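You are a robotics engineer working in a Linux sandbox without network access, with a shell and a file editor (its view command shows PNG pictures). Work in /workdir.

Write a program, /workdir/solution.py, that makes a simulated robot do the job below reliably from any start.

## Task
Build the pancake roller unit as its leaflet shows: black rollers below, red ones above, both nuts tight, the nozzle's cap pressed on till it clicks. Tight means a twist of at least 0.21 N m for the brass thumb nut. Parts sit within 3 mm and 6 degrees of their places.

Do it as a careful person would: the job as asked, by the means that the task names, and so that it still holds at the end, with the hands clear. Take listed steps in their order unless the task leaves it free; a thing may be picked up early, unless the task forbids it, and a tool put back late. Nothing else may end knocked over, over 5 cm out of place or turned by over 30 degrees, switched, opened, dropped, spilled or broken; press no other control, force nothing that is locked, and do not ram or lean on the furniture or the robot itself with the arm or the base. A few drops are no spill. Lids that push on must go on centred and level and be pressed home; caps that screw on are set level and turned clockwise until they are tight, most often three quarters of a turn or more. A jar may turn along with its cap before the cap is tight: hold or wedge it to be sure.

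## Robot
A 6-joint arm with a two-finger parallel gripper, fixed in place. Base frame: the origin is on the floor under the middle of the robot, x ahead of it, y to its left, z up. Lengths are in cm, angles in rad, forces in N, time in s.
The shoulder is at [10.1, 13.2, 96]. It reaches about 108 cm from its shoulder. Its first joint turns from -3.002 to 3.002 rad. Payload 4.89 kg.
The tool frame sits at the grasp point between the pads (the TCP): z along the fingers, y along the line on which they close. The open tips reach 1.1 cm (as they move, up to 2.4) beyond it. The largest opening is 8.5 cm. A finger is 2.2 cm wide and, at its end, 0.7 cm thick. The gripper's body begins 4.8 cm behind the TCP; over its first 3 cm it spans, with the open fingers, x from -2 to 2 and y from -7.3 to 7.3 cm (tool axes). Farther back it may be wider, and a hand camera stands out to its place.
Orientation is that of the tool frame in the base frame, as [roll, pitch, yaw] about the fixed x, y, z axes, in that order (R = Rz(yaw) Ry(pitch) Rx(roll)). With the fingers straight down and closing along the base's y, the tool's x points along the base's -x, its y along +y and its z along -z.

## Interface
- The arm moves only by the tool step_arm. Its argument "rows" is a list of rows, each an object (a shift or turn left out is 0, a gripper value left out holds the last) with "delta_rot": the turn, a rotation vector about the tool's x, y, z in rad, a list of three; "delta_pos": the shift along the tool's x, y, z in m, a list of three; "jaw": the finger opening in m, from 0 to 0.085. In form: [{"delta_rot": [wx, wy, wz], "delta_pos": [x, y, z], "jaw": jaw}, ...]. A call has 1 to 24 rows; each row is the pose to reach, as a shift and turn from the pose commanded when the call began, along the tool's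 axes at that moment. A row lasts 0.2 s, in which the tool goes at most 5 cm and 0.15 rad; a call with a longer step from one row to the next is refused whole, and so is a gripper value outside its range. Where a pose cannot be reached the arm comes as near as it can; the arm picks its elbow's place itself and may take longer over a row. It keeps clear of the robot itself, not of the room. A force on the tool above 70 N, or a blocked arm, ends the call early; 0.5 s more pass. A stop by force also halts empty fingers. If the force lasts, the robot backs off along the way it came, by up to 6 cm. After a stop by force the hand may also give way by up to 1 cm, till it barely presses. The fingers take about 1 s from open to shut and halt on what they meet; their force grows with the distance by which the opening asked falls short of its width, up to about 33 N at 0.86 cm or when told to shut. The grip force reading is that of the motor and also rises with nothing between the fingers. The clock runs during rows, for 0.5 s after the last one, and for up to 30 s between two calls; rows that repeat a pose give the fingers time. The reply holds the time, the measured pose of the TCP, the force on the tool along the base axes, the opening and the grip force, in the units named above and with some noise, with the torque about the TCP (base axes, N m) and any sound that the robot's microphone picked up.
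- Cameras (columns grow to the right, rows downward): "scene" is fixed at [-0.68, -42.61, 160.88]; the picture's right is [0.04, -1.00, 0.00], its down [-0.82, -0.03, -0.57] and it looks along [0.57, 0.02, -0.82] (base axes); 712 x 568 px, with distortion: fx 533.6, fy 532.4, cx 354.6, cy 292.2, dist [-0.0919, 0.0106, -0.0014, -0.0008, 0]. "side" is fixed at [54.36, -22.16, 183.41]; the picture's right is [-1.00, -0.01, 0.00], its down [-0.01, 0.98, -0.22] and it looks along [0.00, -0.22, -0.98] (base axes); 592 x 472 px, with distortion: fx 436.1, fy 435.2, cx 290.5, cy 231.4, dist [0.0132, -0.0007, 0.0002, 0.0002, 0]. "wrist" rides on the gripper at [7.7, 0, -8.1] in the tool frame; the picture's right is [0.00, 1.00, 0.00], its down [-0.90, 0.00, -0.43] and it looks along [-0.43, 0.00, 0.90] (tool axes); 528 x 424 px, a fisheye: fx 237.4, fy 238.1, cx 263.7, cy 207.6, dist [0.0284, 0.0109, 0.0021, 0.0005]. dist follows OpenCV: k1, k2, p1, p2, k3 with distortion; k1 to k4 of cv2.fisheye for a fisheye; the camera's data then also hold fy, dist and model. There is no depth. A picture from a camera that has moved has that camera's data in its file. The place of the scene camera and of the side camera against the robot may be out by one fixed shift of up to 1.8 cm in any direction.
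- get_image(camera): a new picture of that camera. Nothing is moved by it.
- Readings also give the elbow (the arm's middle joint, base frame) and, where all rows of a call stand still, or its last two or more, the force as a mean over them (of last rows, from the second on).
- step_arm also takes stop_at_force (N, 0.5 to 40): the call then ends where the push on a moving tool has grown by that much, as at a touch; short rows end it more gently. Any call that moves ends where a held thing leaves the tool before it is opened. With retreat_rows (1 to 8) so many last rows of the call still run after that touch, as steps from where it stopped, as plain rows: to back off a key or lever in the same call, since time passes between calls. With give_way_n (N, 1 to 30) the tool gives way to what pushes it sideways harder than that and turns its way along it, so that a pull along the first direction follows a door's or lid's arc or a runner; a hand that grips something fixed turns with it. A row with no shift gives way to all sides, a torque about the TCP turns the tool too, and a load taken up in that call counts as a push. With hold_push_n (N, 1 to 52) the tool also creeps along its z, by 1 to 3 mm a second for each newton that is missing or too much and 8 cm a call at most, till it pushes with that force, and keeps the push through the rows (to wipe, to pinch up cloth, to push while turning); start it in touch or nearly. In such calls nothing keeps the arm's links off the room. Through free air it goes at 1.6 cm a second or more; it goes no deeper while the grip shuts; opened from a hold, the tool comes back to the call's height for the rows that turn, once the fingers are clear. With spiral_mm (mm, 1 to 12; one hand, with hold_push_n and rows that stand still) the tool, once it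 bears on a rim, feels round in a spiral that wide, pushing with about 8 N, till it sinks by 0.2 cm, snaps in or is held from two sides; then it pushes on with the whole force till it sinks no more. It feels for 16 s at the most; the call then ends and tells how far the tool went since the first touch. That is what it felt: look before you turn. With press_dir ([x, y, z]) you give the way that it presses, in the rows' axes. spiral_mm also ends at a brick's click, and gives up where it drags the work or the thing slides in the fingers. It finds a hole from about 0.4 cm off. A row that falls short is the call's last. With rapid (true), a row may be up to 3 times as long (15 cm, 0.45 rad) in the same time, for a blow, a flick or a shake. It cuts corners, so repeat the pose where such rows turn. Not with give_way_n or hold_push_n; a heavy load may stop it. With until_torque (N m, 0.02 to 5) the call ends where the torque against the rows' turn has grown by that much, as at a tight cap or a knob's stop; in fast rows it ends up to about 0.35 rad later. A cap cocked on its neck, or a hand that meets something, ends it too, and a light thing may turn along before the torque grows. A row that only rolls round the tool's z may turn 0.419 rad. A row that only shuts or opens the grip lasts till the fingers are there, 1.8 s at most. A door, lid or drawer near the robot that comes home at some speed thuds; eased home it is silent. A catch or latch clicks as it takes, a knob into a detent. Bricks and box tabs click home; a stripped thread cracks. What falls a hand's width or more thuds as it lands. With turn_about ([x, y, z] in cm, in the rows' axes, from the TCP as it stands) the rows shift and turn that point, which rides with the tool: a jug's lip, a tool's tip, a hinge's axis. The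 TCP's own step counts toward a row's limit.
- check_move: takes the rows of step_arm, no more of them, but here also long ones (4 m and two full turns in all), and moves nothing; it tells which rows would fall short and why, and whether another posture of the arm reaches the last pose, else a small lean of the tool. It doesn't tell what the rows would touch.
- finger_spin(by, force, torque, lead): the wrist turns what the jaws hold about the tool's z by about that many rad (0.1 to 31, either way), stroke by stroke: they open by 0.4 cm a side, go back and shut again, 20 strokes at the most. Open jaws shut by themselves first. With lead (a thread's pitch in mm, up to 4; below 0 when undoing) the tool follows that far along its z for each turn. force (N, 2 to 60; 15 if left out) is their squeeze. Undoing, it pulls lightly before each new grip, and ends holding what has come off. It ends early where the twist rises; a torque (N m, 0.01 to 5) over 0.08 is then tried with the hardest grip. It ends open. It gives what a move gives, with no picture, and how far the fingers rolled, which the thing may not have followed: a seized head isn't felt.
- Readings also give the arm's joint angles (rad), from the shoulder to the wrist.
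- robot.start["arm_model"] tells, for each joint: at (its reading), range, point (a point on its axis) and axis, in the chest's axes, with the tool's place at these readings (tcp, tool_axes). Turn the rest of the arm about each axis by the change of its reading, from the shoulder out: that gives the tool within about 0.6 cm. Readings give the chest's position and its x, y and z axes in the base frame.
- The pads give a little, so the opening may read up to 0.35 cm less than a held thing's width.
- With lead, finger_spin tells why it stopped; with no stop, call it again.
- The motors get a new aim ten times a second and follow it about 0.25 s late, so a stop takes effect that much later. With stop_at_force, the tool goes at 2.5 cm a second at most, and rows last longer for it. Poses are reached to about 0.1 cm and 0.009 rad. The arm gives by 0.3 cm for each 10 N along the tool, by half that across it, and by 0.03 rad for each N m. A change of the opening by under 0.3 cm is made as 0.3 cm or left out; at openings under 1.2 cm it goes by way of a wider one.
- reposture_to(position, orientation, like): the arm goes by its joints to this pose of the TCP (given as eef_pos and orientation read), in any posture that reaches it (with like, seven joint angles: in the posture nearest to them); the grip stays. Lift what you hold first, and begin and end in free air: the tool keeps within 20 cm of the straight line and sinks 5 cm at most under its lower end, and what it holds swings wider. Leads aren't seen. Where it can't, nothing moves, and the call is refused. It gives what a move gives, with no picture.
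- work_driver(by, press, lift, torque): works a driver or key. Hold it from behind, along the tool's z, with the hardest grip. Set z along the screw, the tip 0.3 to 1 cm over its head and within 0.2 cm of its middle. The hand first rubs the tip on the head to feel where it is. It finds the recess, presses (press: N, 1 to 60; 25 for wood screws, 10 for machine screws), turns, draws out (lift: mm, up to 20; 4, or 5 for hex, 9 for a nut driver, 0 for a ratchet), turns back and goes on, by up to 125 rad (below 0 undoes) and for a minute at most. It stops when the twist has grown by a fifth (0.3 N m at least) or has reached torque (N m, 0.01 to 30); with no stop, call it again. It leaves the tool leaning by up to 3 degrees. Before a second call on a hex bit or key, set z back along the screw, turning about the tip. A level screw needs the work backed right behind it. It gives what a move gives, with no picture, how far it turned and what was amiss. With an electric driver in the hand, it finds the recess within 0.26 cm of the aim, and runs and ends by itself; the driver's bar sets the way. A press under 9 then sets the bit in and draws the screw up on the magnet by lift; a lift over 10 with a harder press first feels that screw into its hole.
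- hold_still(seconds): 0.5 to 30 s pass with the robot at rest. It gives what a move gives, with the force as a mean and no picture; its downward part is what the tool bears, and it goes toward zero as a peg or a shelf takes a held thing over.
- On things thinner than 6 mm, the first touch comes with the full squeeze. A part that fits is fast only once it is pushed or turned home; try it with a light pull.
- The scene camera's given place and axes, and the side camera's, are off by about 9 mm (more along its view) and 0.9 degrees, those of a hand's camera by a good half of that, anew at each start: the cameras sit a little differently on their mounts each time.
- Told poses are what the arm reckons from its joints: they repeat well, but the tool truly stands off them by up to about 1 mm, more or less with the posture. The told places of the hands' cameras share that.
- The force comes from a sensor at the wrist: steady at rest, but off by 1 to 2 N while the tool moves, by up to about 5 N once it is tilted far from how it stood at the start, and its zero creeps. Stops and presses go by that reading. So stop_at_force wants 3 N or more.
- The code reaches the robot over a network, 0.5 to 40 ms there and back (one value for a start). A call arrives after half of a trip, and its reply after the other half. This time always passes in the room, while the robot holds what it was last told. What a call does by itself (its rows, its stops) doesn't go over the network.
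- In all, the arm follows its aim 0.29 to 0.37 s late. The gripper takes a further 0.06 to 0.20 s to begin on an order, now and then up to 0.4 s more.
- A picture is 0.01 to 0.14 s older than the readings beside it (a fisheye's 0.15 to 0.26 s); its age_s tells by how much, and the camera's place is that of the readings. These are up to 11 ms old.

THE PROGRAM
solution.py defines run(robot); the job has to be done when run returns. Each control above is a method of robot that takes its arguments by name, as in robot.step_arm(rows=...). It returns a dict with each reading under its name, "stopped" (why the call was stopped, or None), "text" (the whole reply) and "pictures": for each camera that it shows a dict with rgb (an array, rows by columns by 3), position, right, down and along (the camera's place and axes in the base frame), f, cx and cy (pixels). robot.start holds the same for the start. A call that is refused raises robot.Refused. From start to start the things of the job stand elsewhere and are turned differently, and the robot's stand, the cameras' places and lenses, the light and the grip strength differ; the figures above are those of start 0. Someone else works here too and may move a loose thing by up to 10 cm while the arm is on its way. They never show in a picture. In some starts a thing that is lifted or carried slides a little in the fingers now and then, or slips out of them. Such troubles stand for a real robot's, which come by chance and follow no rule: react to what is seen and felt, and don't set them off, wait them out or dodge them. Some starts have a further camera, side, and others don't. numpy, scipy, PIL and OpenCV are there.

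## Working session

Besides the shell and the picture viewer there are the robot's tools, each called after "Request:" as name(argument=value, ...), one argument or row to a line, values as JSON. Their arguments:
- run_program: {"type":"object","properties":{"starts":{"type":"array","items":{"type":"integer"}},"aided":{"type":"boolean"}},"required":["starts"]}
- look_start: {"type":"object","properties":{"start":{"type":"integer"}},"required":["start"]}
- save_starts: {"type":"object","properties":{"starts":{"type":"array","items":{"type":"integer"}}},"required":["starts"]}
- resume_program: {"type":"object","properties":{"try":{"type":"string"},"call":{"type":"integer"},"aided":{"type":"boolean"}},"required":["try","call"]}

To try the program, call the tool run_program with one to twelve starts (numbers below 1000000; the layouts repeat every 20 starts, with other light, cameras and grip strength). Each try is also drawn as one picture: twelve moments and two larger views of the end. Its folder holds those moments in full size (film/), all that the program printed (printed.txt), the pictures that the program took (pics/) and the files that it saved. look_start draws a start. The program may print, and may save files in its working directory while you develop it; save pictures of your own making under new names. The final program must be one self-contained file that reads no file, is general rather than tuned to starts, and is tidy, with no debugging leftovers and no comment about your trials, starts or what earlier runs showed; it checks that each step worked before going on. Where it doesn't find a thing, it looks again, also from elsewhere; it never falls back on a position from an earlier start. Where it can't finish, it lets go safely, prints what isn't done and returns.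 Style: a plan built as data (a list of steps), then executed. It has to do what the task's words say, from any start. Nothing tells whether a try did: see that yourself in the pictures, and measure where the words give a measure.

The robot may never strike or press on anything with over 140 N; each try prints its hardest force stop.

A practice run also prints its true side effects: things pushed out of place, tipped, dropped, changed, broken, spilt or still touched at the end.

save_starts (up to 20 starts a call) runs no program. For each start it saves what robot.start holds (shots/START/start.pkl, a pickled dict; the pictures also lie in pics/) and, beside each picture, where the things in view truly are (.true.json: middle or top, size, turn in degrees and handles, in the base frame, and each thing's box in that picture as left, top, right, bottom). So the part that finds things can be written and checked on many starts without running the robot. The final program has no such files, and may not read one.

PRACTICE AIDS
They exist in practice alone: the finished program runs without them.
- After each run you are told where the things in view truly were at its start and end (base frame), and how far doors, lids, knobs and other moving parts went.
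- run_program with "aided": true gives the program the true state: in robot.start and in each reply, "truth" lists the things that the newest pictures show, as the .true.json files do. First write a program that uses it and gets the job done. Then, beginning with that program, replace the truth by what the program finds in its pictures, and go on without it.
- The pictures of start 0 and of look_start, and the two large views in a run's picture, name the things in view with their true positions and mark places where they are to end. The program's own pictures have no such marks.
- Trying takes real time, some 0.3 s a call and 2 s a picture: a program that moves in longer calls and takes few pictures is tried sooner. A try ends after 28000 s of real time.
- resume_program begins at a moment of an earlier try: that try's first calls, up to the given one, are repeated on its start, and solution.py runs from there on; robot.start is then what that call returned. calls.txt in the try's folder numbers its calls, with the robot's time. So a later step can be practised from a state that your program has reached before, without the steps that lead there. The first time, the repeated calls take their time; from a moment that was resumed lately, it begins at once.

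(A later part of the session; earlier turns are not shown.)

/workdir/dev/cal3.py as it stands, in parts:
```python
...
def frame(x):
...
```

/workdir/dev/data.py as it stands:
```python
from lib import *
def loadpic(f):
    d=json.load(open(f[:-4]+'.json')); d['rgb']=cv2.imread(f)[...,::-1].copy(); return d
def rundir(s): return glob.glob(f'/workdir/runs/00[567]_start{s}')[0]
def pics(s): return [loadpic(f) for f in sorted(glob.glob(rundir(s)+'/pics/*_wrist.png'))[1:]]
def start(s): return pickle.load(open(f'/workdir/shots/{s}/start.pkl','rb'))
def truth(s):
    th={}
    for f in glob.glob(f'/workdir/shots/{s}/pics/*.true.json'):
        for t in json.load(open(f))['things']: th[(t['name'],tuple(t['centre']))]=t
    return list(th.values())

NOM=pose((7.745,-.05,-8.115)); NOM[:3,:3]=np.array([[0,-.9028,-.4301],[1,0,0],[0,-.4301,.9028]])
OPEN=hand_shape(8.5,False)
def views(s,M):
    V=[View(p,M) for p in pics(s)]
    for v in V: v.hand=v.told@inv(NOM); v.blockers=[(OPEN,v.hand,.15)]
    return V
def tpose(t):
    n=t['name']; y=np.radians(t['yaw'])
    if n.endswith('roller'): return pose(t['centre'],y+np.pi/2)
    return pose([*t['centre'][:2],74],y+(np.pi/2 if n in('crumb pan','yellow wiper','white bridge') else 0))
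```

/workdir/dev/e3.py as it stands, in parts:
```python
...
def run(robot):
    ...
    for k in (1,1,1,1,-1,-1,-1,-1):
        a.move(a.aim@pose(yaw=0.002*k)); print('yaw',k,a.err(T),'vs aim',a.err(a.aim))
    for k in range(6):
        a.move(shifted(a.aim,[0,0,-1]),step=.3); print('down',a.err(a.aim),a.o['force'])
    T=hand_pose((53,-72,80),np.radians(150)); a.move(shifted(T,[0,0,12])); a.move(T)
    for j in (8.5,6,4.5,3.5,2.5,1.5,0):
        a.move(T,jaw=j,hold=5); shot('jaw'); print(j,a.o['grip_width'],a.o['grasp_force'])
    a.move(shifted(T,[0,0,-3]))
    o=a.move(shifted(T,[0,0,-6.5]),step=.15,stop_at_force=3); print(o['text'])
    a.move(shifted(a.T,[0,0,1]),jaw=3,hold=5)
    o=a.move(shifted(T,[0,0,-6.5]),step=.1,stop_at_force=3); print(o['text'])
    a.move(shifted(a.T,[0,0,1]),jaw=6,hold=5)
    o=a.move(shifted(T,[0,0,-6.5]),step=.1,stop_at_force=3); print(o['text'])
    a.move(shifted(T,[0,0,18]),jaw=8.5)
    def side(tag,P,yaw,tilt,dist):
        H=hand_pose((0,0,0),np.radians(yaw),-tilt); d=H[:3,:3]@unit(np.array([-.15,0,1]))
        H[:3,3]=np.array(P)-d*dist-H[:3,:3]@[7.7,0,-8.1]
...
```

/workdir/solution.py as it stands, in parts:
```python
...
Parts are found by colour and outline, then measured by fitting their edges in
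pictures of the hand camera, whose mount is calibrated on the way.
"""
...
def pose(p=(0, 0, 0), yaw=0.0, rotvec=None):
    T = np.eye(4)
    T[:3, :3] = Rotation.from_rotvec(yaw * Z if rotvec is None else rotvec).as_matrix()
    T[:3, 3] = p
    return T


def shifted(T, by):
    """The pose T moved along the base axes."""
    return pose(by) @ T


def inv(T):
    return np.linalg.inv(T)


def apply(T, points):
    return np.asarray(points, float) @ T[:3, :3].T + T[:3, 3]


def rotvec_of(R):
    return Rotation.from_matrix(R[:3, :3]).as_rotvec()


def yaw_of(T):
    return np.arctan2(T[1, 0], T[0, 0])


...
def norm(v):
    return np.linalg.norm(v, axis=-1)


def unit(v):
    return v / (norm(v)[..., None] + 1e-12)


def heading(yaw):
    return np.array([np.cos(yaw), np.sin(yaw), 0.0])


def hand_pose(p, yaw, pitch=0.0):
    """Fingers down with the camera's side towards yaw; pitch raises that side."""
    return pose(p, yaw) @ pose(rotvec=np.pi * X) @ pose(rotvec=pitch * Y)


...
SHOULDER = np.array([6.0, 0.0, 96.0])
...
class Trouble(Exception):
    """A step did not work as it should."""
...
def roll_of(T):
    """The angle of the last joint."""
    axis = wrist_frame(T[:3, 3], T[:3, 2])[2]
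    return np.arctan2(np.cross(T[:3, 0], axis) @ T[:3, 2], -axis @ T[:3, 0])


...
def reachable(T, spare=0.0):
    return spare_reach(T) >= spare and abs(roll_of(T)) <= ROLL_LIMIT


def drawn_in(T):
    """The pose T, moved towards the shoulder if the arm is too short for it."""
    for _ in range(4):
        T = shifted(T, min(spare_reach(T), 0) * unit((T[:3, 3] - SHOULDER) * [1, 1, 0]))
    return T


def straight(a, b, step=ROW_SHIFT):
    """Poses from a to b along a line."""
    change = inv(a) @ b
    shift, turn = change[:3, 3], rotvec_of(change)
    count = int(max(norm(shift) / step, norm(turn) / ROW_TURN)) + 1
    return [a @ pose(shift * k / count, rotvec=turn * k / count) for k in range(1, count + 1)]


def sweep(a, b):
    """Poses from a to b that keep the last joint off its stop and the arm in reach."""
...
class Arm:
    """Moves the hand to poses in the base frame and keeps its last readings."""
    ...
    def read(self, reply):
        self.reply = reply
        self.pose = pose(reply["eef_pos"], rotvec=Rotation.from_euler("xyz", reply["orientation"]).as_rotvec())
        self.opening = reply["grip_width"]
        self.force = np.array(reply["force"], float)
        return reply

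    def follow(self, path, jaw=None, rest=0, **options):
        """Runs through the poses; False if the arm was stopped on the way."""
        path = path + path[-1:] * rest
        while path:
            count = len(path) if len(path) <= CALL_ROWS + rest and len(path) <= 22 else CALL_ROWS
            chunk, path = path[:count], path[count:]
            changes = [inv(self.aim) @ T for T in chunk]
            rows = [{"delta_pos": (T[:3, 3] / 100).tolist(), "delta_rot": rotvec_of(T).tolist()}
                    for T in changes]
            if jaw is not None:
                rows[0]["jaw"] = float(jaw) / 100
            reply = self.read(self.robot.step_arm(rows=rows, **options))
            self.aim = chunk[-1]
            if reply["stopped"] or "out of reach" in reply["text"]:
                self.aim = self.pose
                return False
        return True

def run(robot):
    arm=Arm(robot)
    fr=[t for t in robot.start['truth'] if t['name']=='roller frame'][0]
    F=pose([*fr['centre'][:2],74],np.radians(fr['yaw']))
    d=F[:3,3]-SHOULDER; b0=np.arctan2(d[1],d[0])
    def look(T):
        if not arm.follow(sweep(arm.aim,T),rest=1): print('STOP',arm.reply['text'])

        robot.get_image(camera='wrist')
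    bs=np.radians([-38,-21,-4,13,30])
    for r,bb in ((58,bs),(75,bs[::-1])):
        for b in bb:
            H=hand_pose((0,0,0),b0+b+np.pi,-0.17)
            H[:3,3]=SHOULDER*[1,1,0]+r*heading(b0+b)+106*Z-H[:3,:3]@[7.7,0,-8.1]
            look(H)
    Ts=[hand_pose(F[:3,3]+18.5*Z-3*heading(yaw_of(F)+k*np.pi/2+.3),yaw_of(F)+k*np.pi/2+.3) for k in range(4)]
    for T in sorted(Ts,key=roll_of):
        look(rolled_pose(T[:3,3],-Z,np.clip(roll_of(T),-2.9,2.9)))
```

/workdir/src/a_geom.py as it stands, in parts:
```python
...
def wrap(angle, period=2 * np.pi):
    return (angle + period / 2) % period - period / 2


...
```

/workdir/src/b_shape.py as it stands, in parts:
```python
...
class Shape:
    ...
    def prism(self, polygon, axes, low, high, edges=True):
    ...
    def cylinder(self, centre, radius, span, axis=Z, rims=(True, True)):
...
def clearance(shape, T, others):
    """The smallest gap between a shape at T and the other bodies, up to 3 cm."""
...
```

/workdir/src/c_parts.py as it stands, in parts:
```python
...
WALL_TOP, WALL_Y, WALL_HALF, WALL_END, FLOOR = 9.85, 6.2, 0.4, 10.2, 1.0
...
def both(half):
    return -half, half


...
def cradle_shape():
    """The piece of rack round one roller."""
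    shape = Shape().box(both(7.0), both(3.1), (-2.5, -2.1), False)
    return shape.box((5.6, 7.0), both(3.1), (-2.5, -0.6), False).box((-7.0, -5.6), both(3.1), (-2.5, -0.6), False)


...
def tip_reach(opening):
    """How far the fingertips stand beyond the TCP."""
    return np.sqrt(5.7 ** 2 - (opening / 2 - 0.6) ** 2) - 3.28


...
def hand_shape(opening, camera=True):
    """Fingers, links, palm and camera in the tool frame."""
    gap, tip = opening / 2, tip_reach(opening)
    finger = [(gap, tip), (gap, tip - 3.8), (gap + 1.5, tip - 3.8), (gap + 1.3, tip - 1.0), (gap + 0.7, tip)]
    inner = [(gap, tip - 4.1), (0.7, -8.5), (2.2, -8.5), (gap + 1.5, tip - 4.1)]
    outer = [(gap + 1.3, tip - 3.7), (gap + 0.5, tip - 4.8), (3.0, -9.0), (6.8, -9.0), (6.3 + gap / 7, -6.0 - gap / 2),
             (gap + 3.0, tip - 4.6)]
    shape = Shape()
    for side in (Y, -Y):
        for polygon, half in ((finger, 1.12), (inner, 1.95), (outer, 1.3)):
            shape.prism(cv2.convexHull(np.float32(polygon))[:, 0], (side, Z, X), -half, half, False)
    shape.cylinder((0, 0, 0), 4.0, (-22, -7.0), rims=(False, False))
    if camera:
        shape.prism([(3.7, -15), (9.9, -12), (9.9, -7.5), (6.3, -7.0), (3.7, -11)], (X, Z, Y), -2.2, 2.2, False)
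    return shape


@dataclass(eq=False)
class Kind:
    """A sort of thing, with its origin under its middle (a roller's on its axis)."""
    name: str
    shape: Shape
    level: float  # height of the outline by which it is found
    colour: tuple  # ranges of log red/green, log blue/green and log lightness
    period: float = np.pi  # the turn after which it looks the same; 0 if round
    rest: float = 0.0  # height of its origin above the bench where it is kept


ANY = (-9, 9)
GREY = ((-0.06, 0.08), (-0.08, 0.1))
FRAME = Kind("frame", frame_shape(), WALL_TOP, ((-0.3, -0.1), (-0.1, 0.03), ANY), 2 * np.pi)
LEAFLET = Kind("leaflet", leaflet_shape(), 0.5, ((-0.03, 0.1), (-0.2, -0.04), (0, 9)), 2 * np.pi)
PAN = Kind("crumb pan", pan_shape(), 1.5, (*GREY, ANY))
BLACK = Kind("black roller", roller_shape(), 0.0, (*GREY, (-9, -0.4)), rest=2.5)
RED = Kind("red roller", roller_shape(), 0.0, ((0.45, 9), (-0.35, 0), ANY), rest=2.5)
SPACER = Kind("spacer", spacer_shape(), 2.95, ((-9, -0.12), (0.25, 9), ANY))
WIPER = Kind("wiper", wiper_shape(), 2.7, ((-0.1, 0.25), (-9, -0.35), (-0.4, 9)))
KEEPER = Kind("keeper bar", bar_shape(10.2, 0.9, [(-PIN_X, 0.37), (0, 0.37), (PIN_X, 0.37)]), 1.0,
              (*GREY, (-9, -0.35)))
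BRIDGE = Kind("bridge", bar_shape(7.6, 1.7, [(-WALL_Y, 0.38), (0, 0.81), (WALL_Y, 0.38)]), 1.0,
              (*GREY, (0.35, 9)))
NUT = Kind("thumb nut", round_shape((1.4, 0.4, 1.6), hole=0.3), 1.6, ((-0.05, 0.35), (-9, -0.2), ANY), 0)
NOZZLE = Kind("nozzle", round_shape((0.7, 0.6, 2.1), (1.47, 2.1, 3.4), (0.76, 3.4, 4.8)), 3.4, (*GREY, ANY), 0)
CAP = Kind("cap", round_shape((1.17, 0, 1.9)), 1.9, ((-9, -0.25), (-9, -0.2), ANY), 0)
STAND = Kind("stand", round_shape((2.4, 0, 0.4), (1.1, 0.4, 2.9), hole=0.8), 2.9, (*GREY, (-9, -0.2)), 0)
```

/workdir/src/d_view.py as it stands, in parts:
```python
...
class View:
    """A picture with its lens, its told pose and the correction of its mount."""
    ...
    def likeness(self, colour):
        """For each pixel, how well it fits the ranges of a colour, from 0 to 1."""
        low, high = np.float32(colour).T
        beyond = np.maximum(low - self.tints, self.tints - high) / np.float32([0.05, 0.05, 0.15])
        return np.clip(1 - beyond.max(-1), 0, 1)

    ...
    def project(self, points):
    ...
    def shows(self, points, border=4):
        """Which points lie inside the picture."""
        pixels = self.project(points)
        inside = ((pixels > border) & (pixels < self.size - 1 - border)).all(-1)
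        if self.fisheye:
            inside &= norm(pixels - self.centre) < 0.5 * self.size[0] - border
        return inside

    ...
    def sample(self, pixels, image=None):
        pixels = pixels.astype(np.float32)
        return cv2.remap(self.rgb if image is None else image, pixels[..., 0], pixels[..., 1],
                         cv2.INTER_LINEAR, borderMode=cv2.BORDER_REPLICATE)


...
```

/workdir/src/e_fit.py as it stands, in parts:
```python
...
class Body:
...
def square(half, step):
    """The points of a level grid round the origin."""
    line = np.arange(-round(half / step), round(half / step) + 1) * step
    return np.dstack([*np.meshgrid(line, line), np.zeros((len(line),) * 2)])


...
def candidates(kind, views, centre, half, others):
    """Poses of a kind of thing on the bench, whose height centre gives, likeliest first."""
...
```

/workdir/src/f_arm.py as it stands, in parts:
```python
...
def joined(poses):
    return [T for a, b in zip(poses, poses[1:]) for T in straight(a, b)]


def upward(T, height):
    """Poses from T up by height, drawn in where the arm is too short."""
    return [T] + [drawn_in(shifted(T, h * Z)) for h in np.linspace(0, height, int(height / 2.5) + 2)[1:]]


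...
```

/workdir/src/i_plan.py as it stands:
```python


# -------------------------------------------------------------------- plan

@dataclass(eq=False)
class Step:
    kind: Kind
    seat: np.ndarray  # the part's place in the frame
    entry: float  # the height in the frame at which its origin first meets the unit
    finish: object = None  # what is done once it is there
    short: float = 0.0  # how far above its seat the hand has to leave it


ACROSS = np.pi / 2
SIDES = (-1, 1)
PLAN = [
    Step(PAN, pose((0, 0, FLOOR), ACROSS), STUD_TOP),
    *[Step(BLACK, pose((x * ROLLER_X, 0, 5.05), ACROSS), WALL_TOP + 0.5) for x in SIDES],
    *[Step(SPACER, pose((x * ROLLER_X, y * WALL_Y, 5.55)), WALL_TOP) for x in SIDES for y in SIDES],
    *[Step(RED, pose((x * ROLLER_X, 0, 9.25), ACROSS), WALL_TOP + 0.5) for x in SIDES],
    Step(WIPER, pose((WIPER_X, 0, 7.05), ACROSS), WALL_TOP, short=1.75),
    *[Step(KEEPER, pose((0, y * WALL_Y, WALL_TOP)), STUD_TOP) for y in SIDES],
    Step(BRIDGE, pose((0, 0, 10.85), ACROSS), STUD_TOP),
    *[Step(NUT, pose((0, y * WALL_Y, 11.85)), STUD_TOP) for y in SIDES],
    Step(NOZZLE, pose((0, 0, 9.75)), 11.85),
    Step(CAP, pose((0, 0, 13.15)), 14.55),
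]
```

View /tmp/a.png

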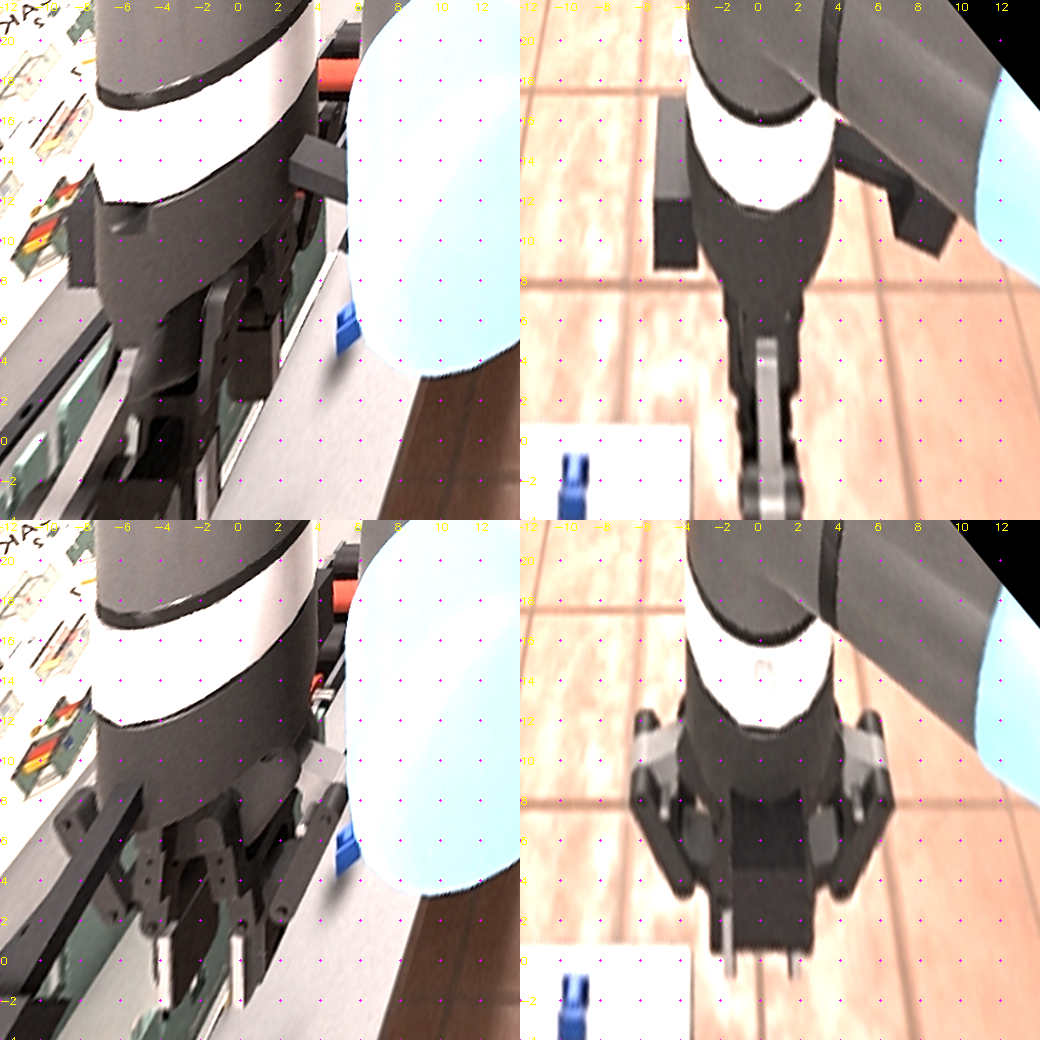

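```bash
cd /workdir; python3 - <<'E'
s=open('src/c_parts.py').read()
a=s.index("    shape.cylinder((0, 0, 0), 4.0"); b=s.index("@dataclass(eq=False)\nclass Kind")
s=s[:a]+'''    shape.prism([(-2, -7), (-3.7, -10), (-3.7, -22), (3.7, -22), (3.7, -10), (2, -7)], (X, Z, Y), -3.9, 3.9, False)
    if camera:
        shape.box((-5.4, -3), both(2.7), (-16, -8), False).box((3.7, 6.3), both(1.2), (-14, -10.2), False)
        shape.box((6.3, 10), both(1.8), (-12, -7.4), False)
    return shape


'''+s[b:]
open('src/c_parts.py','w').write(s)
s=open('src/i_plan.py').read()
s=s.replace("short=1.75","short=1.9")
open('src/i_plan.py','w').write(s)
E
cat > src/g_grip.py <<'E'


# ------------------------------------------------------------------- grips

@dataclass(eq=False)
class Grip:
    """How a kind of part is taken."""
    width: float
    tips: float  # height of the fingertips in the part
    offsets: tuple = (0.0,)  # where along the part it may be taken
    play: float = 1.4  # how much wider the fingers come down
    release: float = 0.8  # how much wider they leave it
    squeeze: float = 0.9
    yaw: float = 0.0  # of the tool's x in the part

    def tool(self, offset, pitch):
        """The tool's pose in the part."""
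        tips = (offset, 0, self.tips + 0.9 * abs(np.sin(pitch)))
        return hand_pose(tips, self.yaw, pitch) @ pose(-tip_reach(self.width) * Z)


@dataclass(eq=False)
class Hold:
    """A way to take one part: the hand's pose and opening, and its pose in the part once shut."""
    grip: Grip
    hand: np.ndarray
    opening: float
    tool: np.ndarray
    fits_seat: bool


GRIPS = {
    PAN: [Grip(0.5, 0.6, (1.3,), play=2.0)],
    BLACK: [Grip(3.6, -0.7, (0, 1, -1, 2, -2), play=1.2)],
    RED: [Grip(3.6, -0.7, (0, 1, -1, 2, -2), play=1.2)],
    SPACER: [Grip(1.7, 1.75), Grip(2.2, 1.5, yaw=np.pi / 2)],
    WIPER: [Grip(1.2, 1.95, (0, 1.5, -1.5, 3, -3), release=0.4)],
    KEEPER: [Grip(1.8, 0.2, (0, 1.5, -1.5, 4, -4, 7, -7))],
    BRIDGE: [Grip(3.4, 0.2, (0, 2, -2, 4, -4))],
    NUT: [Grip(2.8, 0.5)],
    NOZZLE: [Grip(2.94, 2.3, play=1.0)],
    CAP: [Grip(2.34, 0.5, squeeze=0.4)],
}
PITCHES = (0, 0.15, -0.15, 0.3, -0.3, 0.45, -0.45, 0.6, -0.6)
SKEWS = (0, 0.35, -0.35, 0.7, -0.7)


def twins(kind, T):
    """The poses in which a part looks as it does at T."""
    count = round(2 * np.pi / kind.period) if kind.period else 24
    return [T @ pose(yaw=2 * np.pi * k / count) for k in range(count)]


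def effort(hand, opening, rise, others):
    """How awkward it is to bring the hand straight down by rise to a pose."""
    if not all(reachable(T, 0.3) for T in (hand, shifted(hand, rise * Z))):
        return np.inf
    gap = min(clearance(hand_shape(round(opening, 1)), T, others) for T in upward(hand, 7.4))
    return np.inf if gap < 0.05 else 2 * max(0, 0.8 - gap) + 0.03 * roll_of(hand) ** 2


def easiest(kind, T, tool, opening, rise, others):
    """The least effort among the twins of T, and that twin."""
    return min(((effort(twin @ tool, opening, rise, others), twin) for twin in twins(kind, T)),
               key=lambda option: option[0])


def choose_hold(part, others, step=None, seat=None):
    """The easiest way to take a part, fit for the step's seat if that is given.

    Without a seat the fingers may also come down askew and turn a bar as they shut.
    """
    skews = SKEWS if seat is None and part.kind in (KEEPER, BRIDGE, WIPER) else (0,)
    pitches = (0,) if seat is not None and step.upright else PITCHES
    options = [(2 * abs(pitch) + 0.25 * abs(offset) + 5 * abs(skew), grip, offset, pitch, skew)
               for grip in GRIPS[part.kind] for offset, pitch, skew in product(grip.offsets, pitches, skews)]
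    least, best = np.inf, None
    for cost, grip, offset, pitch, skew in sorted(options, key=lambda option: option[0]):
        if cost >= least:
            break
        tool = grip.tool(offset, pitch)
        turn = pose(offset * X, skew) @ pose(-offset * X)
        opening = (grip.width + 2.2 * abs(np.sin(skew))) / np.cos(skew) + grip.play
        pick, twin = easiest(part.kind, part.pose, turn @ tool, opening, 2.5, others)
        cost += pick + (np.inf if skew and clearance(part.shape, twin @ turn, others) < 0.5 else 0)
        if cost < least and seat is not None:
            cost += easiest(part.kind, seat, tool, grip.width + grip.release, step.rise, others)[0]
        if cost < least:
            least, best = cost, Hold(grip, twin @ turn @ tool, opening, tool, seat is not None)
    return best
E
cat > src/h_job.py <<'E'


# --------------------------------------------------------------------- job

BENCH_GUESS = 74.0
CRUISE, HOVER, GAP = 17.5, 4.0, 0.6
REACH_ROUND_FRAME = 58
SEARCH_ORDER = (RED, BLACK, SPACER, WIPER, CAP, NUT, BRIDGE, PAN, KEEPER, STAND, NOZZLE)


class Job:
    """What is known of the bench, and the skills that build the unit on it."""

    def __init__(self, robot):
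        self.robot, self.arm = robot, Arm(robot)
        self.mount = np.eye(4)
        self.bench = BENCH_GUESS
        self.frame = None
        self.fixed, self.loose, self.built = [], [], []
        self.held, self.hold = None, None

    @property
    def bodies(self):
        return self.fixed + self.loose + self.built

    def others(self, part):
        return [body for body in self.bodies if body is not part]

    # ---- moving

    def move(self, path, jaw=None, rest=0):
        if not self.arm.follow(joined([self.arm.aim] + path), jaw, rest):
            raise Trouble(f"the arm was stopped: {self.arm.reply['stopped']}")

    def load(self, hand):
        """The shapes that move with the hand, and their poses."""
        shapes = [(hand_shape(round(self.arm.opening, 1)), hand)]
        return shapes + ([(self.held.shape, hand @ inv(self.hold.tool))] if self.held else [])

    def rise(self, hand):
        """Poses from hand up to where it and its load pass over the unit."""
        lowest = min(apply(T, shape.hull)[:, 2].min() for shape, T in self.load(hand))
        return upward(hand, max(0.0, self.bench + CRUISE - lowest))

    def travel(self, target, jaw=None):
        """Up, across and down to the target, round the leaflet if need be."""
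        up, down = self.rise(self.arm.aim), self.rise(target)
        tall = [body for body in self.fixed if body.kind is LEAFLET]
        routes = [sweep(up[-1], down[-1])]
        for back in (5, 10, 20):
            a, b = (shifted(T, back * unit((SHOULDER - T[:3, 3]) * [1, 1, 0])) for T in (up[-1], down[-1]))
            routes.append(sweep(a, b))
        across = max(routes, key=lambda route: min(
            [1.5] + [clearance(shape, T, tall) for hand in route for shape, T in self.load(hand)]))
        self.move(up[1:] + across + down[::-1], jaw, rest=1)

    def lower(self, target, force, step=0.4):
        """Goes to the target unless something is in the way; the height that is left."""
        self.arm.follow(straight(self.arm.aim, target, step), rest=1, stop_at_force=force)
        return self.arm.pose[2, 3] - target[2, 3]

    def set_jaw(self, opening):
        self.arm.follow([self.arm.aim], np.clip(opening, 0, 8.5), rest=5)

    # ---- looking

    def look(self):
        view = View(self.robot.get_image(camera="wrist")["pictures"]["wrist"], self.mount)
        view.blockers = [(hand_shape(round(self.arm.opening, 1), False), self.arm.pose, 0.1)]
        return view

    def look_down_on(self, point):
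        """A view from high above a point of the bench, or from as near to that as is free."""
        outward = unit((point - SHOULDER) * [1, 1, 0])
        hand = hand_pose((0, 0, 0), np.arctan2(-outward[1], -outward[0]), -0.17)
        hand[:3, 3] = *(point + 7 * outward)[:2], self.bench + 25
        hand = drawn_in(hand)
        while clearance(hand_shape(8.5), hand, self.fixed) < 2.5:
            hand = shifted(hand, -2 * outward)
        self.travel(hand, 8.5)
        return self.look()

    def scan(self, centre, depths, widths):
        """Views over rows of points before and behind centre, as seen from the shoulder."""
        offset = centre - SHOULDER
        radius, bearing, views = norm(offset[:2]), np.arctan2(offset[1], offset[0]), []
        for row, depth in enumerate(depths):
            for width in widths[::(-1) ** row]:
                distance = max(radius + depth, 38)
                views.append(self.look_down_on(SHOULDER + distance * heading(bearing + width / distance)))
        return views

    def sight_frame(self):
        """Roughly where the scene camera shows the frame's walls; else where that camera looks."""
        view = View(self.robot.start["pictures"]["scene"])
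        ahead = view.eye + view.pose[:3, 2] * (self.bench + 6 - view.eye[2]) / view.pose[2, 2]
        points = ahead + square(50, 0.5)
        walls = view.sample(view.project(points), view.likeness(((-0.3, -0.08), (-0.1, 0.05), (-9, 0.4))))
        share = cv2.GaussianBlur(walls * view.shows(points), (0, 0), 10)
        share *= norm((points - SHOULDER)[..., :2]) < 92
        return points[np.unravel_index(share.argmax(), share.shape)] if share.max() > 0.1 else ahead

    def find_frame(self, views, centre, half):
        for body in find(FRAME, 1, views, np.r_[centre[:2], self.bench], half, []):
            if body.merit > 1.9:
                self.fixed = [body] + [other for other in self.fixed if other is not self.frame]
                self.frame = body
                return True
        return False

    def calibrate(self, views):
        """Fits the camera's mount and the frame to views from all sides, and feels for its height."""
        hands = [hand_pose(self.frame.pose[:3, 3] + (CRUISE + 1.5) * Z - 3 * heading(yaw), yaw)
                 for yaw in yaw_of(self.frame.pose) + 0.3 + np.arange(4) * np.pi / 2]
        for hand in sorted(hands, key=roll_of):
            roll = roll_of(hand)
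            self.travel(hand @ pose(yaw=np.clip(roll, -2.8, 2.8) - roll))
            views.append(self.look())
        self.fit_mount(views, (8, 6) + COARSE)
        turned = Body(FRAME.shape, self.frame.pose @ pose(yaw=np.pi))
        if fit(turned, views) > fit(self.frame, views):
            self.frame.pose = turned.pose
        self.feel_height()
        if self.fit_mount(views, COARSE) < 0.5:
            raise Trouble("the frame could not be measured")

    def fit_mount(self, views, spreads):
        return fit(self.frame, views, UPRIGHT, spreads, mount=self.mount)

    def feel_height(self):
        """Touches the top of a wall with the shut fingertips."""
        spots = [self.frame.pose @ hand_pose((-7.2, y * WALL_Y, WALL_TOP + tip_reach(0)), yaw)
                 for y in (-1, 1) for yaw in (0, np.pi)]
        spot = min(spots, key=lambda T: abs(roll_of(T)) + 9 * (not reachable(shifted(T, 3 * Z))))
        self.travel(shifted(spot, 2.5 * Z), 0)
        left = self.lower(shifted(spot, -2 * Z), 3, 0.12)
        if not 0.2 < left < 4:
            raise Trouble("the frame's wall was not felt where it was seen")
        change = left - 2
        self.bench += change
        for body in self.fixed:
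            body.pose = shifted(body.pose, change * Z)

    def survey(self):
        """Finds the frame, the leaflet and the parts."""
        centre = self.sight_frame()
        views = self.scan(centre, (-28, -12), (-40, -20, 0, 20, 40))
        if not self.find_frame(views, centre, 30):
            views += self.scan(centre, (-20,), (-70, -55, 55, 70))
            if not self.find_frame(views, centre, 60):
                raise Trouble("the frame was not found")
        self.fixed += find(LEAFLET, 1, views, self.frame.pose[:3, 3], REACH_ROUND_FRAME, self.fixed)
        views += self.scan(self.frame.pose[:3, 3], (8,), (-44, -22, 0, 20, 38))
        self.calibrate(views)
        self.fixed = [self.frame] + find(LEAFLET, 1, views, self.frame.pose[:3, 3], REACH_ROUND_FRAME, [self.frame])
        self.take_stock(views, self.frame.pose[:3, 3], REACH_ROUND_FRAME)
        self.fixed += [Body(cradle_shape(), body.pose) for body in self.loose if body.kind.rest]

    def take_stock(self, views, centre, half):
        """Adds the things that are still missing and that the views show."""
        for kind in SEARCH_ORDER:
            wanted = max(1, sum(step.kind is kind for step in PLAN))
            missing = wanted - sum(body.kind is kind for body in self.bodies)
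            if missing > 0:
                found = find(kind, missing, views, np.r_[centre[:2], self.bench], half, self.bodies)
                (self.loose if kind in GRIPS else self.fixed).extend(
                    body for body in found if body.merit > kind.least)

    def search(self, kind, near):
        """Looks for a missing part, first round a point and then all over the bench."""
        middle = self.frame.pose[:3, 3]
        scans = [(near, (-8, 4), (-8, 8), 25), (middle, (-30, -10, 10, 25), (-48, -28, -9, 9, 28, 48), REACH_ROUND_FRAME)]
        known = sum(body.kind is kind for body in self.loose)
        for centre, depths, widths, half in scans:
            self.take_stock(self.scan(centre, depths, widths), centre, half)
            if sum(body.kind is kind for body in self.loose) > known:
                return

    # ---- taking

    def seat_of(self, step):
        return shifted(self.frame.pose @ step.seat, step.short * Z)

    def plan_hold(self, part, step):
        others = self.others(part)
        return choose_hold(part, others, step, self.seat_of(step)) or choose_hold(part, others)

    def take(self, step):
        """Picks up the nearest part of the step's kind."""
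        if not any(body.kind is step.kind for body in self.loose):
            self.search(step.kind, self.frame.pose[:3, 3])
        parts = sorted((body for body in self.loose if body.kind is step.kind),
                       key=lambda body: norm(body.pose[:2, 3] - SHOULDER[:2]))
        if not parts:
            raise Trouble("it was not found")
        part, hold = next(((part, hold) for part in parts if (hold := self.plan_hold(part, step))), (None, None))
        if part is None:
            raise Trouble("the hand cannot get at it")
        self.travel(upward(hold.hand, HOVER)[-1], hold.opening)
        before = part.pose
        if fit(part, [self.look()], UPRIGHT, (4, 3) + FINE, self.bodies) < 0.4:
            self.loose.remove(part)
            self.search(step.kind, before[:3, 3])
            raise Trouble("it was not where it had been seen")
        change = part.pose @ inv(before) if part.kind.period else pose((part.pose - before)[:3, 3])
        hand = change @ hold.hand
        self.move(upward(hand, HOVER)[:0:-1])
        if self.lower(hand, 6) > 0.3:
            raise Trouble("the fingers met something on the way down")
        self.set_jaw(hold.grip.width - hold.grip.squeeze)
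        if abs(self.arm.opening + 0.1 - hold.grip.width) > 0.4:
            self.set_jaw(hold.opening)
            raise Trouble("the fingers did not close on it")
        if not self.arm.pose[2, 3] < hand[2, 3] + 0.5:
            raise Trouble("the hand is too high")
        hold.tool = shifted(hold.tool, (self.arm.pose[2, 3] - hand[2, 3]) * Z)
        self.loose.remove(part)
        self.held, self.hold = part, hold

    def let_go(self, into):
        """Opens the fingers a little and counts the part to a list."""
        part, grip = self.held, self.hold.grip
        part.pose = self.arm.pose @ inv(self.hold.tool)
        self.set_jaw(grip.width + grip.release)
        self.held = None
        into.append(part)
        return part

    def set_down(self):
        """Puts the held part on a free spot of the bench, handy to the unit."""
        raise Trouble("todo")

    # ---- fitting

    def sight_held(self):
        """Measures the frame and the held part in one picture."""
        view, part = self.look(), self.held
        part.pose = self.arm.pose @ inv(self.hold.tool)
        seen = fit(part, [view], (0.3, 0.04, 0.15, 0.004, 0.06, 0.006), (4, 3) + FINE)
        self.hold.tool = inv(part.pose) @ self.arm.pose
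        support = self.track_frame(view, [part])
        return seen, support

    def track_frame(self, view, hiding=()):
        before = [inv(self.frame.pose) @ body.pose for body in self.built]
        support = fit(self.frame, [view], (0.3, 0.3, 0.05, 1e-4, 1e-4, 0.02), (3,) + FINE, self.bodies + list(hiding))
        for body, place in zip(self.built, before):
            body.pose = self.frame.pose @ place
        return support

    def insert(self, step):
        """Brings the held part over its seat, aims by sight, and lowers it by touch."""
        kind, hold = step.kind, self.hold
        twin = easiest(kind, self.seat_of(step), hold.tool, hold.grip.width + hold.grip.release,
                       step.rise, self.bodies)[1]
        turn = inv(self.seat_of(step)) @ twin

        def hand(height):
            return shifted(self.seat_of(step) @ turn @ hold.tool, height * Z)

        self.travel(hand(step.rise))
        for attempt in range(4):
            self.sight_held()
            self.move([hand(step.rise)])
            left = self.lower(hand(-0.15), step.force) - 0.15
            if left < 0.25:
                return
            self.move([hand(step.rise)], rest=1)
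        raise Trouble("it does not go in")

    def check(self, step, part):
        """Looks whether the part sits in its seat."""
        self.move(upward(self.arm.aim, step.rise + 2.5)[1:], rest=1)
        view = self.look()
        self.track_frame(view)
        seat = min(twins(part.kind, self.frame.pose @ step.seat),
                   key=lambda T: norm(rotvec_of(inv(T) @ part.pose)))
        part.pose = seat
        support = fit(part, [view], (0.2, 0.2, 0.2, 0.02, 0.02, 0.02), (3,) + FINE, self.bodies)
        return support, inv(seat) @ part.pose

    def build(self, step):
        self.take(step)
        self.insert(step)
        part = self.let_go(self.built)
        if step.finish:
            step.finish(self, step)
        self.check(step, part)
E
python3 - <<'E'
s=open('/workdir/src/c_parts.py').read()
s=s.replace("    rest: float = 0.0  # height of its origin above the bench where it is kept\n","    rest: float = 0.0  # height of its origin above the bench where it is kept\n    least: float = 2.05  # the merit that a find needs\n")
s=s.replace("(*GREY, (-9, -0.35)))","(*GREY, (-9, -0.35)), least=2.7)").replace("(*GREY, (0.35, 9)))","(*GREY, (0.35, 9)), least=2.6)").replace("3.4, (*GREY, ANY), 0)","3.4,\n              (*GREY, ANY), 0, least=1.85)")
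open('/workdir/src/c_parts.py','w').write(s)
s=open('/workdir/src/i_plan.py').read()
s=s.replace('''has to leave it

''','''has to leave it
    upright: bool = False  # whether the hand has to stand straight
    force: float = 6.0  # the push at which the part counts as stopped

    @property
    def rise(self):
        """How far above its seat the part is aimed."""
        return self.entry - self.seat[2, 3] - self.short + GAP

''')
s+='''

def run(robot):
    job = Job(robot)
    job.survey()
    for step in PLAN:
        job.build(step)
'''
open('/workdir/src/i_plan.py','w').write(s)
E
cat > dev/trace.py <<'E'


# dev tracing
import time as _t, pickle as _pk
np.set_printoptions(suppress=True, precision=2, linewidth=200)
_fit = fit
_depth = [0]
def fit(body, views, *a, **k):
    T0 = body.pose; r = _fit(body, views, *a, **k)
    if not _depth[0]:
        d = inv(T0) @ body.pose
        print(f"    fit {body.kind.name if body.kind else '-'} n={len(views)} sup={r:.2f} d={d[:3,3]} r={np.degrees(rotvec_of(d)).round(1)}")
    return r
_find = find
def find(kind, *a, **k):
    _depth[0] += 1
    r = _find(kind, *a, **k); _depth[0] -= 1
    print("    find", kind.name, [(round(float(b.merit), 2), b.pose[:2, 3].round(1).tolist()) for b in r]); return r
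def _wrap(name, show=lambda j, r: ""):
    f = getattr(Job, name)
    def g(self, *a, **k):
        r = f(self, *a, **k)
        print(f"  {name} t={self.arm.reply['time']:.0f} #{self.robot.n}", show(self, r)); return r
    setattr(Job, name, g)
_wrap("lower", lambda j, r: f"left={r:.2f} F={j.arm.reply['force']} stop={j.arm.reply['stopped']}")
_wrap("set_jaw", lambda j, r: f"open={j.arm.opening} g={j.arm.reply['grasp_force']}")
_wrap("feel_height", lambda j, r: f"bench={j.bench:.2f}")
_wrap("calibrate", lambda j, r: f"{j.mount[:3,3]} {rotvec_of(j.mount)*1000} frame {j.frame.pose[:3,3]} {np.degrees(yaw_of(j.frame.pose)):.1f}")
_wrap("sight_frame", lambda j, r: f"{r}")
_wrap("plan_hold", lambda j, r: r and f"pitch={np.arcsin(r.tool[2,0]):.2f} off={r.tool[0,3]:.1f} open={r.opening:.1f} seat={r.fits_seat}")
class _Robot:
    def __init__(s, r): s.r = r; s.n = 0; s.start = r.start; s.Refused = r.Refused
    def __getattr__(s, k):
        f = getattr(s.r, k)
        def g(*a, **kw):
            s.n += 1; r = f(*a, **kw)
            if k != "get_image" and (k != "step_arm" or (r["stopped"] and "stop_at_force" not in kw)): print("   !", k, r["text"][:600].replace("\n", " | "))
            return r
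        return g
_build = Job.build
def _b(self, step, *a, **k):
    i = PLAN.index(step); print(f"STEP {i} {step.kind.name} #{self.robot.n} t={self.arm.reply['time']:.0f}")
    if SAVE:
        enc = lambda L: [(b.kind.name if b.kind else None, b.pose) for b in L]
        _pk.dump(dict(i=i, n=self.robot.n, mount=self.mount, bench=self.bench, aim=self.arm.aim, fixed=enc(self.fixed), loose=enc(self.loose), built=enc(self.built)), open(f"state{i}.pkl", "wb"))
    return _build(self, step, *a, **k)
Job.build = _b
_run = run
def run(robot):
    robot = _Robot(robot)
    if STATE:
        S = _pk.loads(STATE); KN = {k.name: k for k in (FRAME, LEAFLET, STAND, *GRIPS)}; robot.n = S["n"]
        def survey(self):
            dec = lambda L: [Body(KN[n].shape, T, KN[n]) if n else Body(cradle_shape(), T) for n, T in L]
            self.mount[:] = S["mount"]; self.bench = S["bench"]; self.arm.aim = S["aim"]
            self.fixed, self.loose, self.built = dec(S["fixed"]), dec(S["loose"]), dec(S["built"]); self.frame = self.fixed[0]
        Job.survey = survey
        _b2 = Job.build
        Job.build = lambda self, step, *a, **k: _b2(self, step, *a, **k) if S["i"] <= PLAN.index(step) < LAST else None
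    _run(robot)
E
cat > mk.py <<'E'
import sys,glob,pickle
src=''.join(open(f).read() for f in sorted(glob.glob('/workdir/src/[a-z]_*.py')))
a=sys.argv[1:]
if a!=['final']:
    st=open(glob.glob(f'/workdir/runs/{a[0]}*/state{a[1]}.pkl')[0],'rb').read() if a else None
    if st: print('resume call',pickle.loads(st)['n'])
    src+=f'\nSAVE=True\nSTATE={st!r}\nLAST={int(a[2]) if len(a)>2 else 99}\n'+open('/workdir/dev/trace.py').read()
open('/workdir/solution.py','w').write(src)
E
python3 mk.py; python3 -c "import solution"
```

```text
(no output)
```

Request:
run_program(
  starts=[0],
)

```text
start 0: the program crashed; ended at 44 s after 22 calls; force stops 0; side effects: none; picture: runs/008_start0/film.png
truly, at the start (base frame, cm): roller frame middle [64.7, -44.9, 80.6], turned -135.0 degrees; crumb pan middle [77.5, -13.5, 74.9], turned -112.0 degrees; black roller middle [93.3, -23.3, 76.5], turned -135.0 degrees; black roller middle [84.6, -32.1, 76.5], turned -135.0 degrees; red roller middle [80.2, -36.5, 76.5], turned -135.0 degrees; red roller middle [89.0, -27.7, 76.5], turned -135.0 degrees; blue spacer middle [58.9, -32.2, 75.6], turned -80.0 degrees; blue spacer middle [59.7, -62.3, 75.6], turned -27.0 degrees; blue spacer middle [28.0, -62.9, 75.6], turned 134.0 degrees; blue spacer middle [50.3, -53.0, 75.6], turned 96.0 degrees; yellow wiper middle [35.8, -56.4, 75.3], turned 100.0 degrees; keeper bar middle [76.1, -55.9, 74.5], turned -130.0 degrees; keeper bar middle [61.8, -78.9, 74.5], turned -41.0 degrees; white bridge middle [40.2, -71.6, 74.5], turned 66.0 degrees; batter nozzle middle [44.8, -63.2, 76.4], turned 53.0 degrees; brass thumb nut middle [61.5, -24.4, 74.8], turned 32.0 degrees
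truly, at the end (base frame, cm): roller frame middle [64.7, -44.9, 80.6], turned -135.0 degrees; crumb pan middle [77.5, -13.5, 74.9], turned -112.0 degrees; black roller middle [93.3, -23.3, 76.5], turned -135.0 degrees; black roller middle [84.6, -32.1, 76.5], turned -135.0 degrees; red roller middle [80.2, -36.5, 76.5], turned -135.0 degrees; red roller middle [89.0, -27.7, 76.5], turned -135.0 degrees; blue spacer middle [58.9, -32.2, 75.6], turned -80.0 degrees; blue spacer middle [59.7, -62.3, 75.6], turned -27.0 degrees; blue spacer middle [28.0, -62.9, 75.6], turned 134.0 degrees; blue spacer middle [50.3, -53.0, 75.6], turned 96.0 degrees; yellow wiper middle [35.8, -56.4, 75.3], turned 100.0 degrees; keeper bar middle [76.1, -55.9, 74.5], turned -130.0 degrees; keeper bar middle [61.8, -78.9, 74.5], turned -41.0 degrees; white bridge middle [40.2, -71.6, 74.5], turned 66.0 degrees; batter nozzle middle [44.8, -63.2, 76.4], turned 53.0 degrees; brass thumb nut middle [61.5, -24.4, 74.8], turned 32.0 degrees
  sight_frame t=0 #0 [ 71.23 -49.86  80.  ]
    find frame [(1.7, [64.6, -45.0])]
Traceback (most recent call last):
  File "solution.py", line 1190, in run
    _run(robot)
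    ~~~~^^^^^^^
  File "solution.py", line 1124, in run
    job.survey()
    ~~~~~~~~~~^^
  File "solution.py", line 946, in survey
    views += self.scan(centre, (-20,), (-70, -55, 55, 70))
             ~~~~~~~~~^^^^^^^^^^^^^^^^^^^^^^^^^^^^^^^^^^^^
  File "solution.py", line 887, in scan
    views.append(self.look_down_on(SHOULDER + distance * heading(bearing + width / distance)))
                 ~~~~~~~~~~~~~~~~~^^^^^^^^^^^^^^^^^^^^^^^^^^^^^^^^^^^^^^^^^^^^^^^^^^^^^^^^^^^
  File "solution.py", line 877, in look_down_on
    self.travel(hand, 8.5)
    ~~~~~~~~~~~^^^^^^^^^^^
  File "solution.py", line 852, in travel
    self.move(up[1:] + across + down[::-1], jaw, rest=1)
    ~~~~~~~~~^^^^^^^^^^^^^^^^^^^^^^^^^^^^^^^^^^^^^^^^^^^
  File "solution.py", line 830, in move
    raise Trouble(f"the arm was stopped: {self.arm.reply['stopped']}")
<run_path>.Trouble: the arm was stopped: None
```

```bash
cd /workdir; python3 - <<'E'
s=open('src/h_job.py').read()
a=s.index("    def find_frame"); b=s.index("    def calibrate")
s=s[:a]+'''    def find_frame(self, views, centre, half):
        """Finds the frame and, along with it, a first estimate of the camera's mount."""
        start = self.mount.copy()
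        for body in islice(candidates(FRAME, views, np.r_[centre[:2], self.bench], half, []), 3):
            if fit(body, views, UPRIGHT, (8, 6) + COARSE, mount=self.mount) > 0.45:
                self.fixed = [body] + [other for other in self.fixed if other is not self.frame]
                self.frame = body
                return True
            self.mount[:] = start
        return False

'''+s[b:]
s=s.replace("(-70, -55, 55, 70)","(-55, 55, 70)")
open('src/h_job.py','w').write(s)
E
cat > dev/c6.py <<'E'
from data import *
import sys
np.set_printoptions(suppress=True,linewidth=200,precision=2)
MT=pickle.load(open('mounts.pkl','rb'))
class R: pass
for s in map(int,sys.argv[1:]):
    r=R(); r.start=start(s); j=Job(r); c=j.sight_frame(); V=views(s,j.mount)[:10]; F=MT[s][1]
    ok=j.find_frame(V,c,30)
    print(s,(c-F[:3,3])[:2],ok,ok and ((j.frame.pose-F)[:2,3],round(np.degrees(wrap(yaw_of(j.frame.pose)-yaw_of(F))),1),round(fit(j.frame,V),2),(j.mount-MT[s][0])[:3,3]),flush=True)
E
cd dev;  export OMP_NUM_THREADS=1 OPENBLAS_NUM_THREADS=1; (python3 c6.py 0 1 2 3 4 5 6 7 8 9 >/tmp/o1 & python3 c6.py 10 11 12 13 14 15 16 17 18 19 > /tmp/o2; wait); cat /tmp/o1 /tmp/o2 | sed 's/np.float64//g'
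```

```text
0 [ 6.46 -4.99] True (array([ 0.02, -0.03]), (-0.0), (0.84), array([0.01, 0.06, 0.02]))
1 [10.53 -3.18] True (array([0.26, 0.06]), (0.1), (0.74), array([0.25, 0.28, 0.12]))
2 [ 2.52 -4.91] True (array([ 0.2 , -0.14]), (-0.0), (0.82), array([-0.  ,  0.25,  0.1 ]))
3 [-1.56 -1.2 ] True (array([-0.  , -0.14]), (-0.1), (0.83), array([-0.11,  0.07,  0.02]))
4 [ 3.83 -3.56] True (array([0.17, 0.03]), (0.1), (0.87), array([0.17, 0.14, 0.05]))
5 [ 2.79 -7.43] True (array([ 0.25, -0.17]), (0.0), (0.7), array([0.02, 0.41, 0.11]))
6 [ 5.23 -7.05] True (array([ 0.07, -0.14]), (-0.1), (0.85), array([-0.08,  0.18,  0.07]))
7 [0.52 2.38] True (array([ 0.13, -0.03]), (-0.0), (0.81), array([0.06, 0.17, 0.03]))
8 [ 4.09 -7.58] True (array([-0.01, -0.34]), (-0.2), (0.72), array([-0.25,  0.21,  0.08]))
9 [ 2.17 -3.37] True (array([ 0.17, -0.11]), (-0.0), (0.84), array([0.02, 0.2 , 0.07]))
10 [-1.4  -0.66] True (array([ 0.2 , -0.02]), (0.1), (0.79), array([0.13, 0.13, 0.04]))
11 [ 5.13 -4.02] True (array([ 0.21, -0.17]), (-0.0), (0.79), array([-0.  ,  0.31,  0.11]))
12 [ 3.02 -4.49] True (array([ 0.32, -0.28]), (0.0), (0.71), array([-0.01,  0.43,  0.17]))
13 [ 4.78 -5.22] True (array([ 0.25, -0.16]), (-0.0), (0.8), array([0.05, 0.41, 0.1 ]))
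14 [ 2.97 -2.91] True (array([ 0.09, -0.08]), (-0.0), (0.83), array([0.04, 0.19, 0.04]))
15 [ 5.22 -4.49] True (array([ 0.16, -0.18]), (-0.0), (0.85), array([-0.01,  0.29,  0.1 ]))
16 [ 4.98 -5.55] True (array([0.18, 0.07]), (0.1), (0.83), array([0.19, 0.21, 0.05]))
17 [ 2.75 -0.16] True (array([ 0.25, -0.22]), (-0.1), (0.75), array([0.04, 0.44, 0.15]))
18 [-0.44 -3.04] True (array([ 0.01, -0.12]), (-0.1), (0.8), array([-0.11,  0.07, -0.03]))
19 [ 0.69 -4.61] True (array([ 0.05, -0.27]), (-0.2), (0.83), array([-0.15,  0.2 ,  0.04]))
```

```bash
cd /workdir; python3 - <<'E'
s=open('src/h_job.py').read()
a=s.index("        walls = view.sample("); b=s.index("        share *= norm")
s=s[:a]+'''        walls = view.likeness(((-0.3, -0.08), (-0.1, 0.05), (-9, 0.4))) - view.likeness((ANY, ANY, (0.55, 9)))
        share = cv2.GaussianBlur(view.sample(view.project(points), walls) * view.shows(points), (0, 0), 10)
'''+s[b:]
open('src/h_job.py','w').write(s)
E
cd dev; cat > c7.py <<'E'
from data import *
np.set_printoptions(suppress=True,linewidth=200,precision=0)
MT=pickle.load(open('mounts.pkl','rb'))
class R: pass
for s in range(20):
    r=R(); r.start=start(s); j=Job(r); c=j.sight_frame(); print((c-MT[s][1][:3,3])[:2],end=' ')
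E
python3 c7.py; sed -i 's/\[:10\]; F/[:5]; F/' c6.py;  export OMP_NUM_THREADS=1 OPENBLAS_NUM_THREADS=1; (python3 c6.py 0 1 2 3 4 5 6 7 8 9 >/tmp/o1 & python3 c6.py 10 11 12 13 14 15 16 17 18 19 > /tmp/o2; wait); cat /tmp/o1 /tmp/o2 | sed 's/np.float64//g;s/array//g' | cut -d']' -f2-
```

```text
[ 6. -5.] [11. -3.] [ 3. -5.] [-2. -1.] [ 6. -5.] [ 3. -7.] [ 6. -9.] [1. 3.] [ 4. -7.] [ 2. -3.] [-1. -1.] [ 5. -4.] [  1. -10.] [ 5. -5.] [ 3. -5.] [ 6. -4.] [ 5. -6.] [ 3. -0.] [ 0. -4.] [-4.  5.]  True (([ 0.19, -0.07]), (0.0), (0.85), ([0.05, 0.26, 0.04]))
 True (([0.4 , 0.13]), (0.3), (0.75), ([0.37, 0.4 , 0.14]))
 True (([ 0.09, -0.39]), (-0.3), (0.83), ([-0.19,  0.3 ,  0.1 ]))
 True (([-0.13, -0.4 ]), (-0.3), (0.84), ([-0.31,  0.15,  0.03]))
 True (([-0.01, -0.35]), (-0.3), (0.89), ([-0.16,  0.23,  0.05]))
 True (([ 0.32, -0.21]), (-0.1), (0.73), ([0.02, 0.53, 0.06]))
 True (([ 0.25, -0.11]), (0.0), (0.86), ([0.03, 0.32, 0.08]))
 True (([-0.26, -0.57]), (-0.6), (0.83), ([-0.51,  0.21,  0.03]))
 True (([-0.04, -0.85]), (-0.6), (0.72), ([-0.36,  0.65,  0.15]))
 True (([-0.08, -0.56]), (-0.4), (0.86), ([-0.36,  0.29,  0.07]))
 True (([-0.03, -0.33]), (-0.2), (0.82), ([-0.12,  0.17,  0.04]))
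 True (([ 0.3 , -0.01]), (0.1), (0.82), ([0.13, 0.31, 0.11]))
 True (([0.67, 0.11]), (0.3), (0.75), ([0.39, 0.54, 0.13]))
 True (([ 0.03, -0.42]), (-0.3), (0.81), ([-0.22,  0.43,  0.09]))
 True (([-0.38, -0.62]), (-0.6), (0.84), ([-0.53,  0.25,  0.04]))
 True (([0.44, 0.05]), (0.2), (0.86), ([0.27, 0.36, 0.1 ]))
 True (([ 0.1 , -0.09]), (-0.0), (0.82), ([0.04, 0.28, 0.04]))
 True (([ 0.03, -0.55]), (-0.4), (0.79), ([-0.28,  0.47,  0.15]))
 True (([0.19, 0.17]), (0.2), (0.8), ([ 0.21,  0.07, -0.02]))
 True (([ 0.32, -0.03]), (0.1), (0.84), ([0.09, 0.26, 0.04]))
```

```bash
cd /workdir; python3 - <<'E'
s=open('src/h_job.py').read()
s=s.replace("view.likeness((ANY, ANY, (0.55, 9)))","view.likeness((ANY, ANY, (0.3, 9))) / 2")
a=s.index("        views = self.scan(centre, (-28, -12)"); b=s.index("        self.calibrate(views)")
s=s[:a]+'''        views = self.scan(centre, (-28,), (-42, -21, 0, 20, 40))
        if not self.find_frame(views, centre, 30):
            views += self.scan(centre, (-15,), (60, 30, 10, -10, -30, -50))
            if not self.find_frame(views, centre, 60):
                raise Trouble("the frame was not found")
        centre = self.frame.pose[:3, 3]
        views += self.scan(centre, (-9,), (40, 20, 0, -20, -40))
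        self.fit_mount(views, COARSE)
        self.fixed += find(LEAFLET, 1, views, centre, REACH_ROUND_FRAME, self.fixed)
        views += self.scan(centre, (10,), (-44, -24, 0, 18, 36))
'''+s[b:]
open('src/h_job.py','w').write(s)
E
cd dev; python3 c7.py; cd ..; python3 mk.py
```

```text
[ 6. -5.] [11. -3.] [ 3. -5.] [-2. -1.] [ 7. -4.] [ 3. -9.] [  4. -11.] [1. 3.] [ 4. -7.] [ 3. -3.] [-1. -1.] [ 6. -4.] [ 5. -6.] [ 5. -6.] [ 5. -3.] [ 7. -4.] [ 5. -6.] [3. 0.] [ 0. -4.] [-4.  5.] 
```

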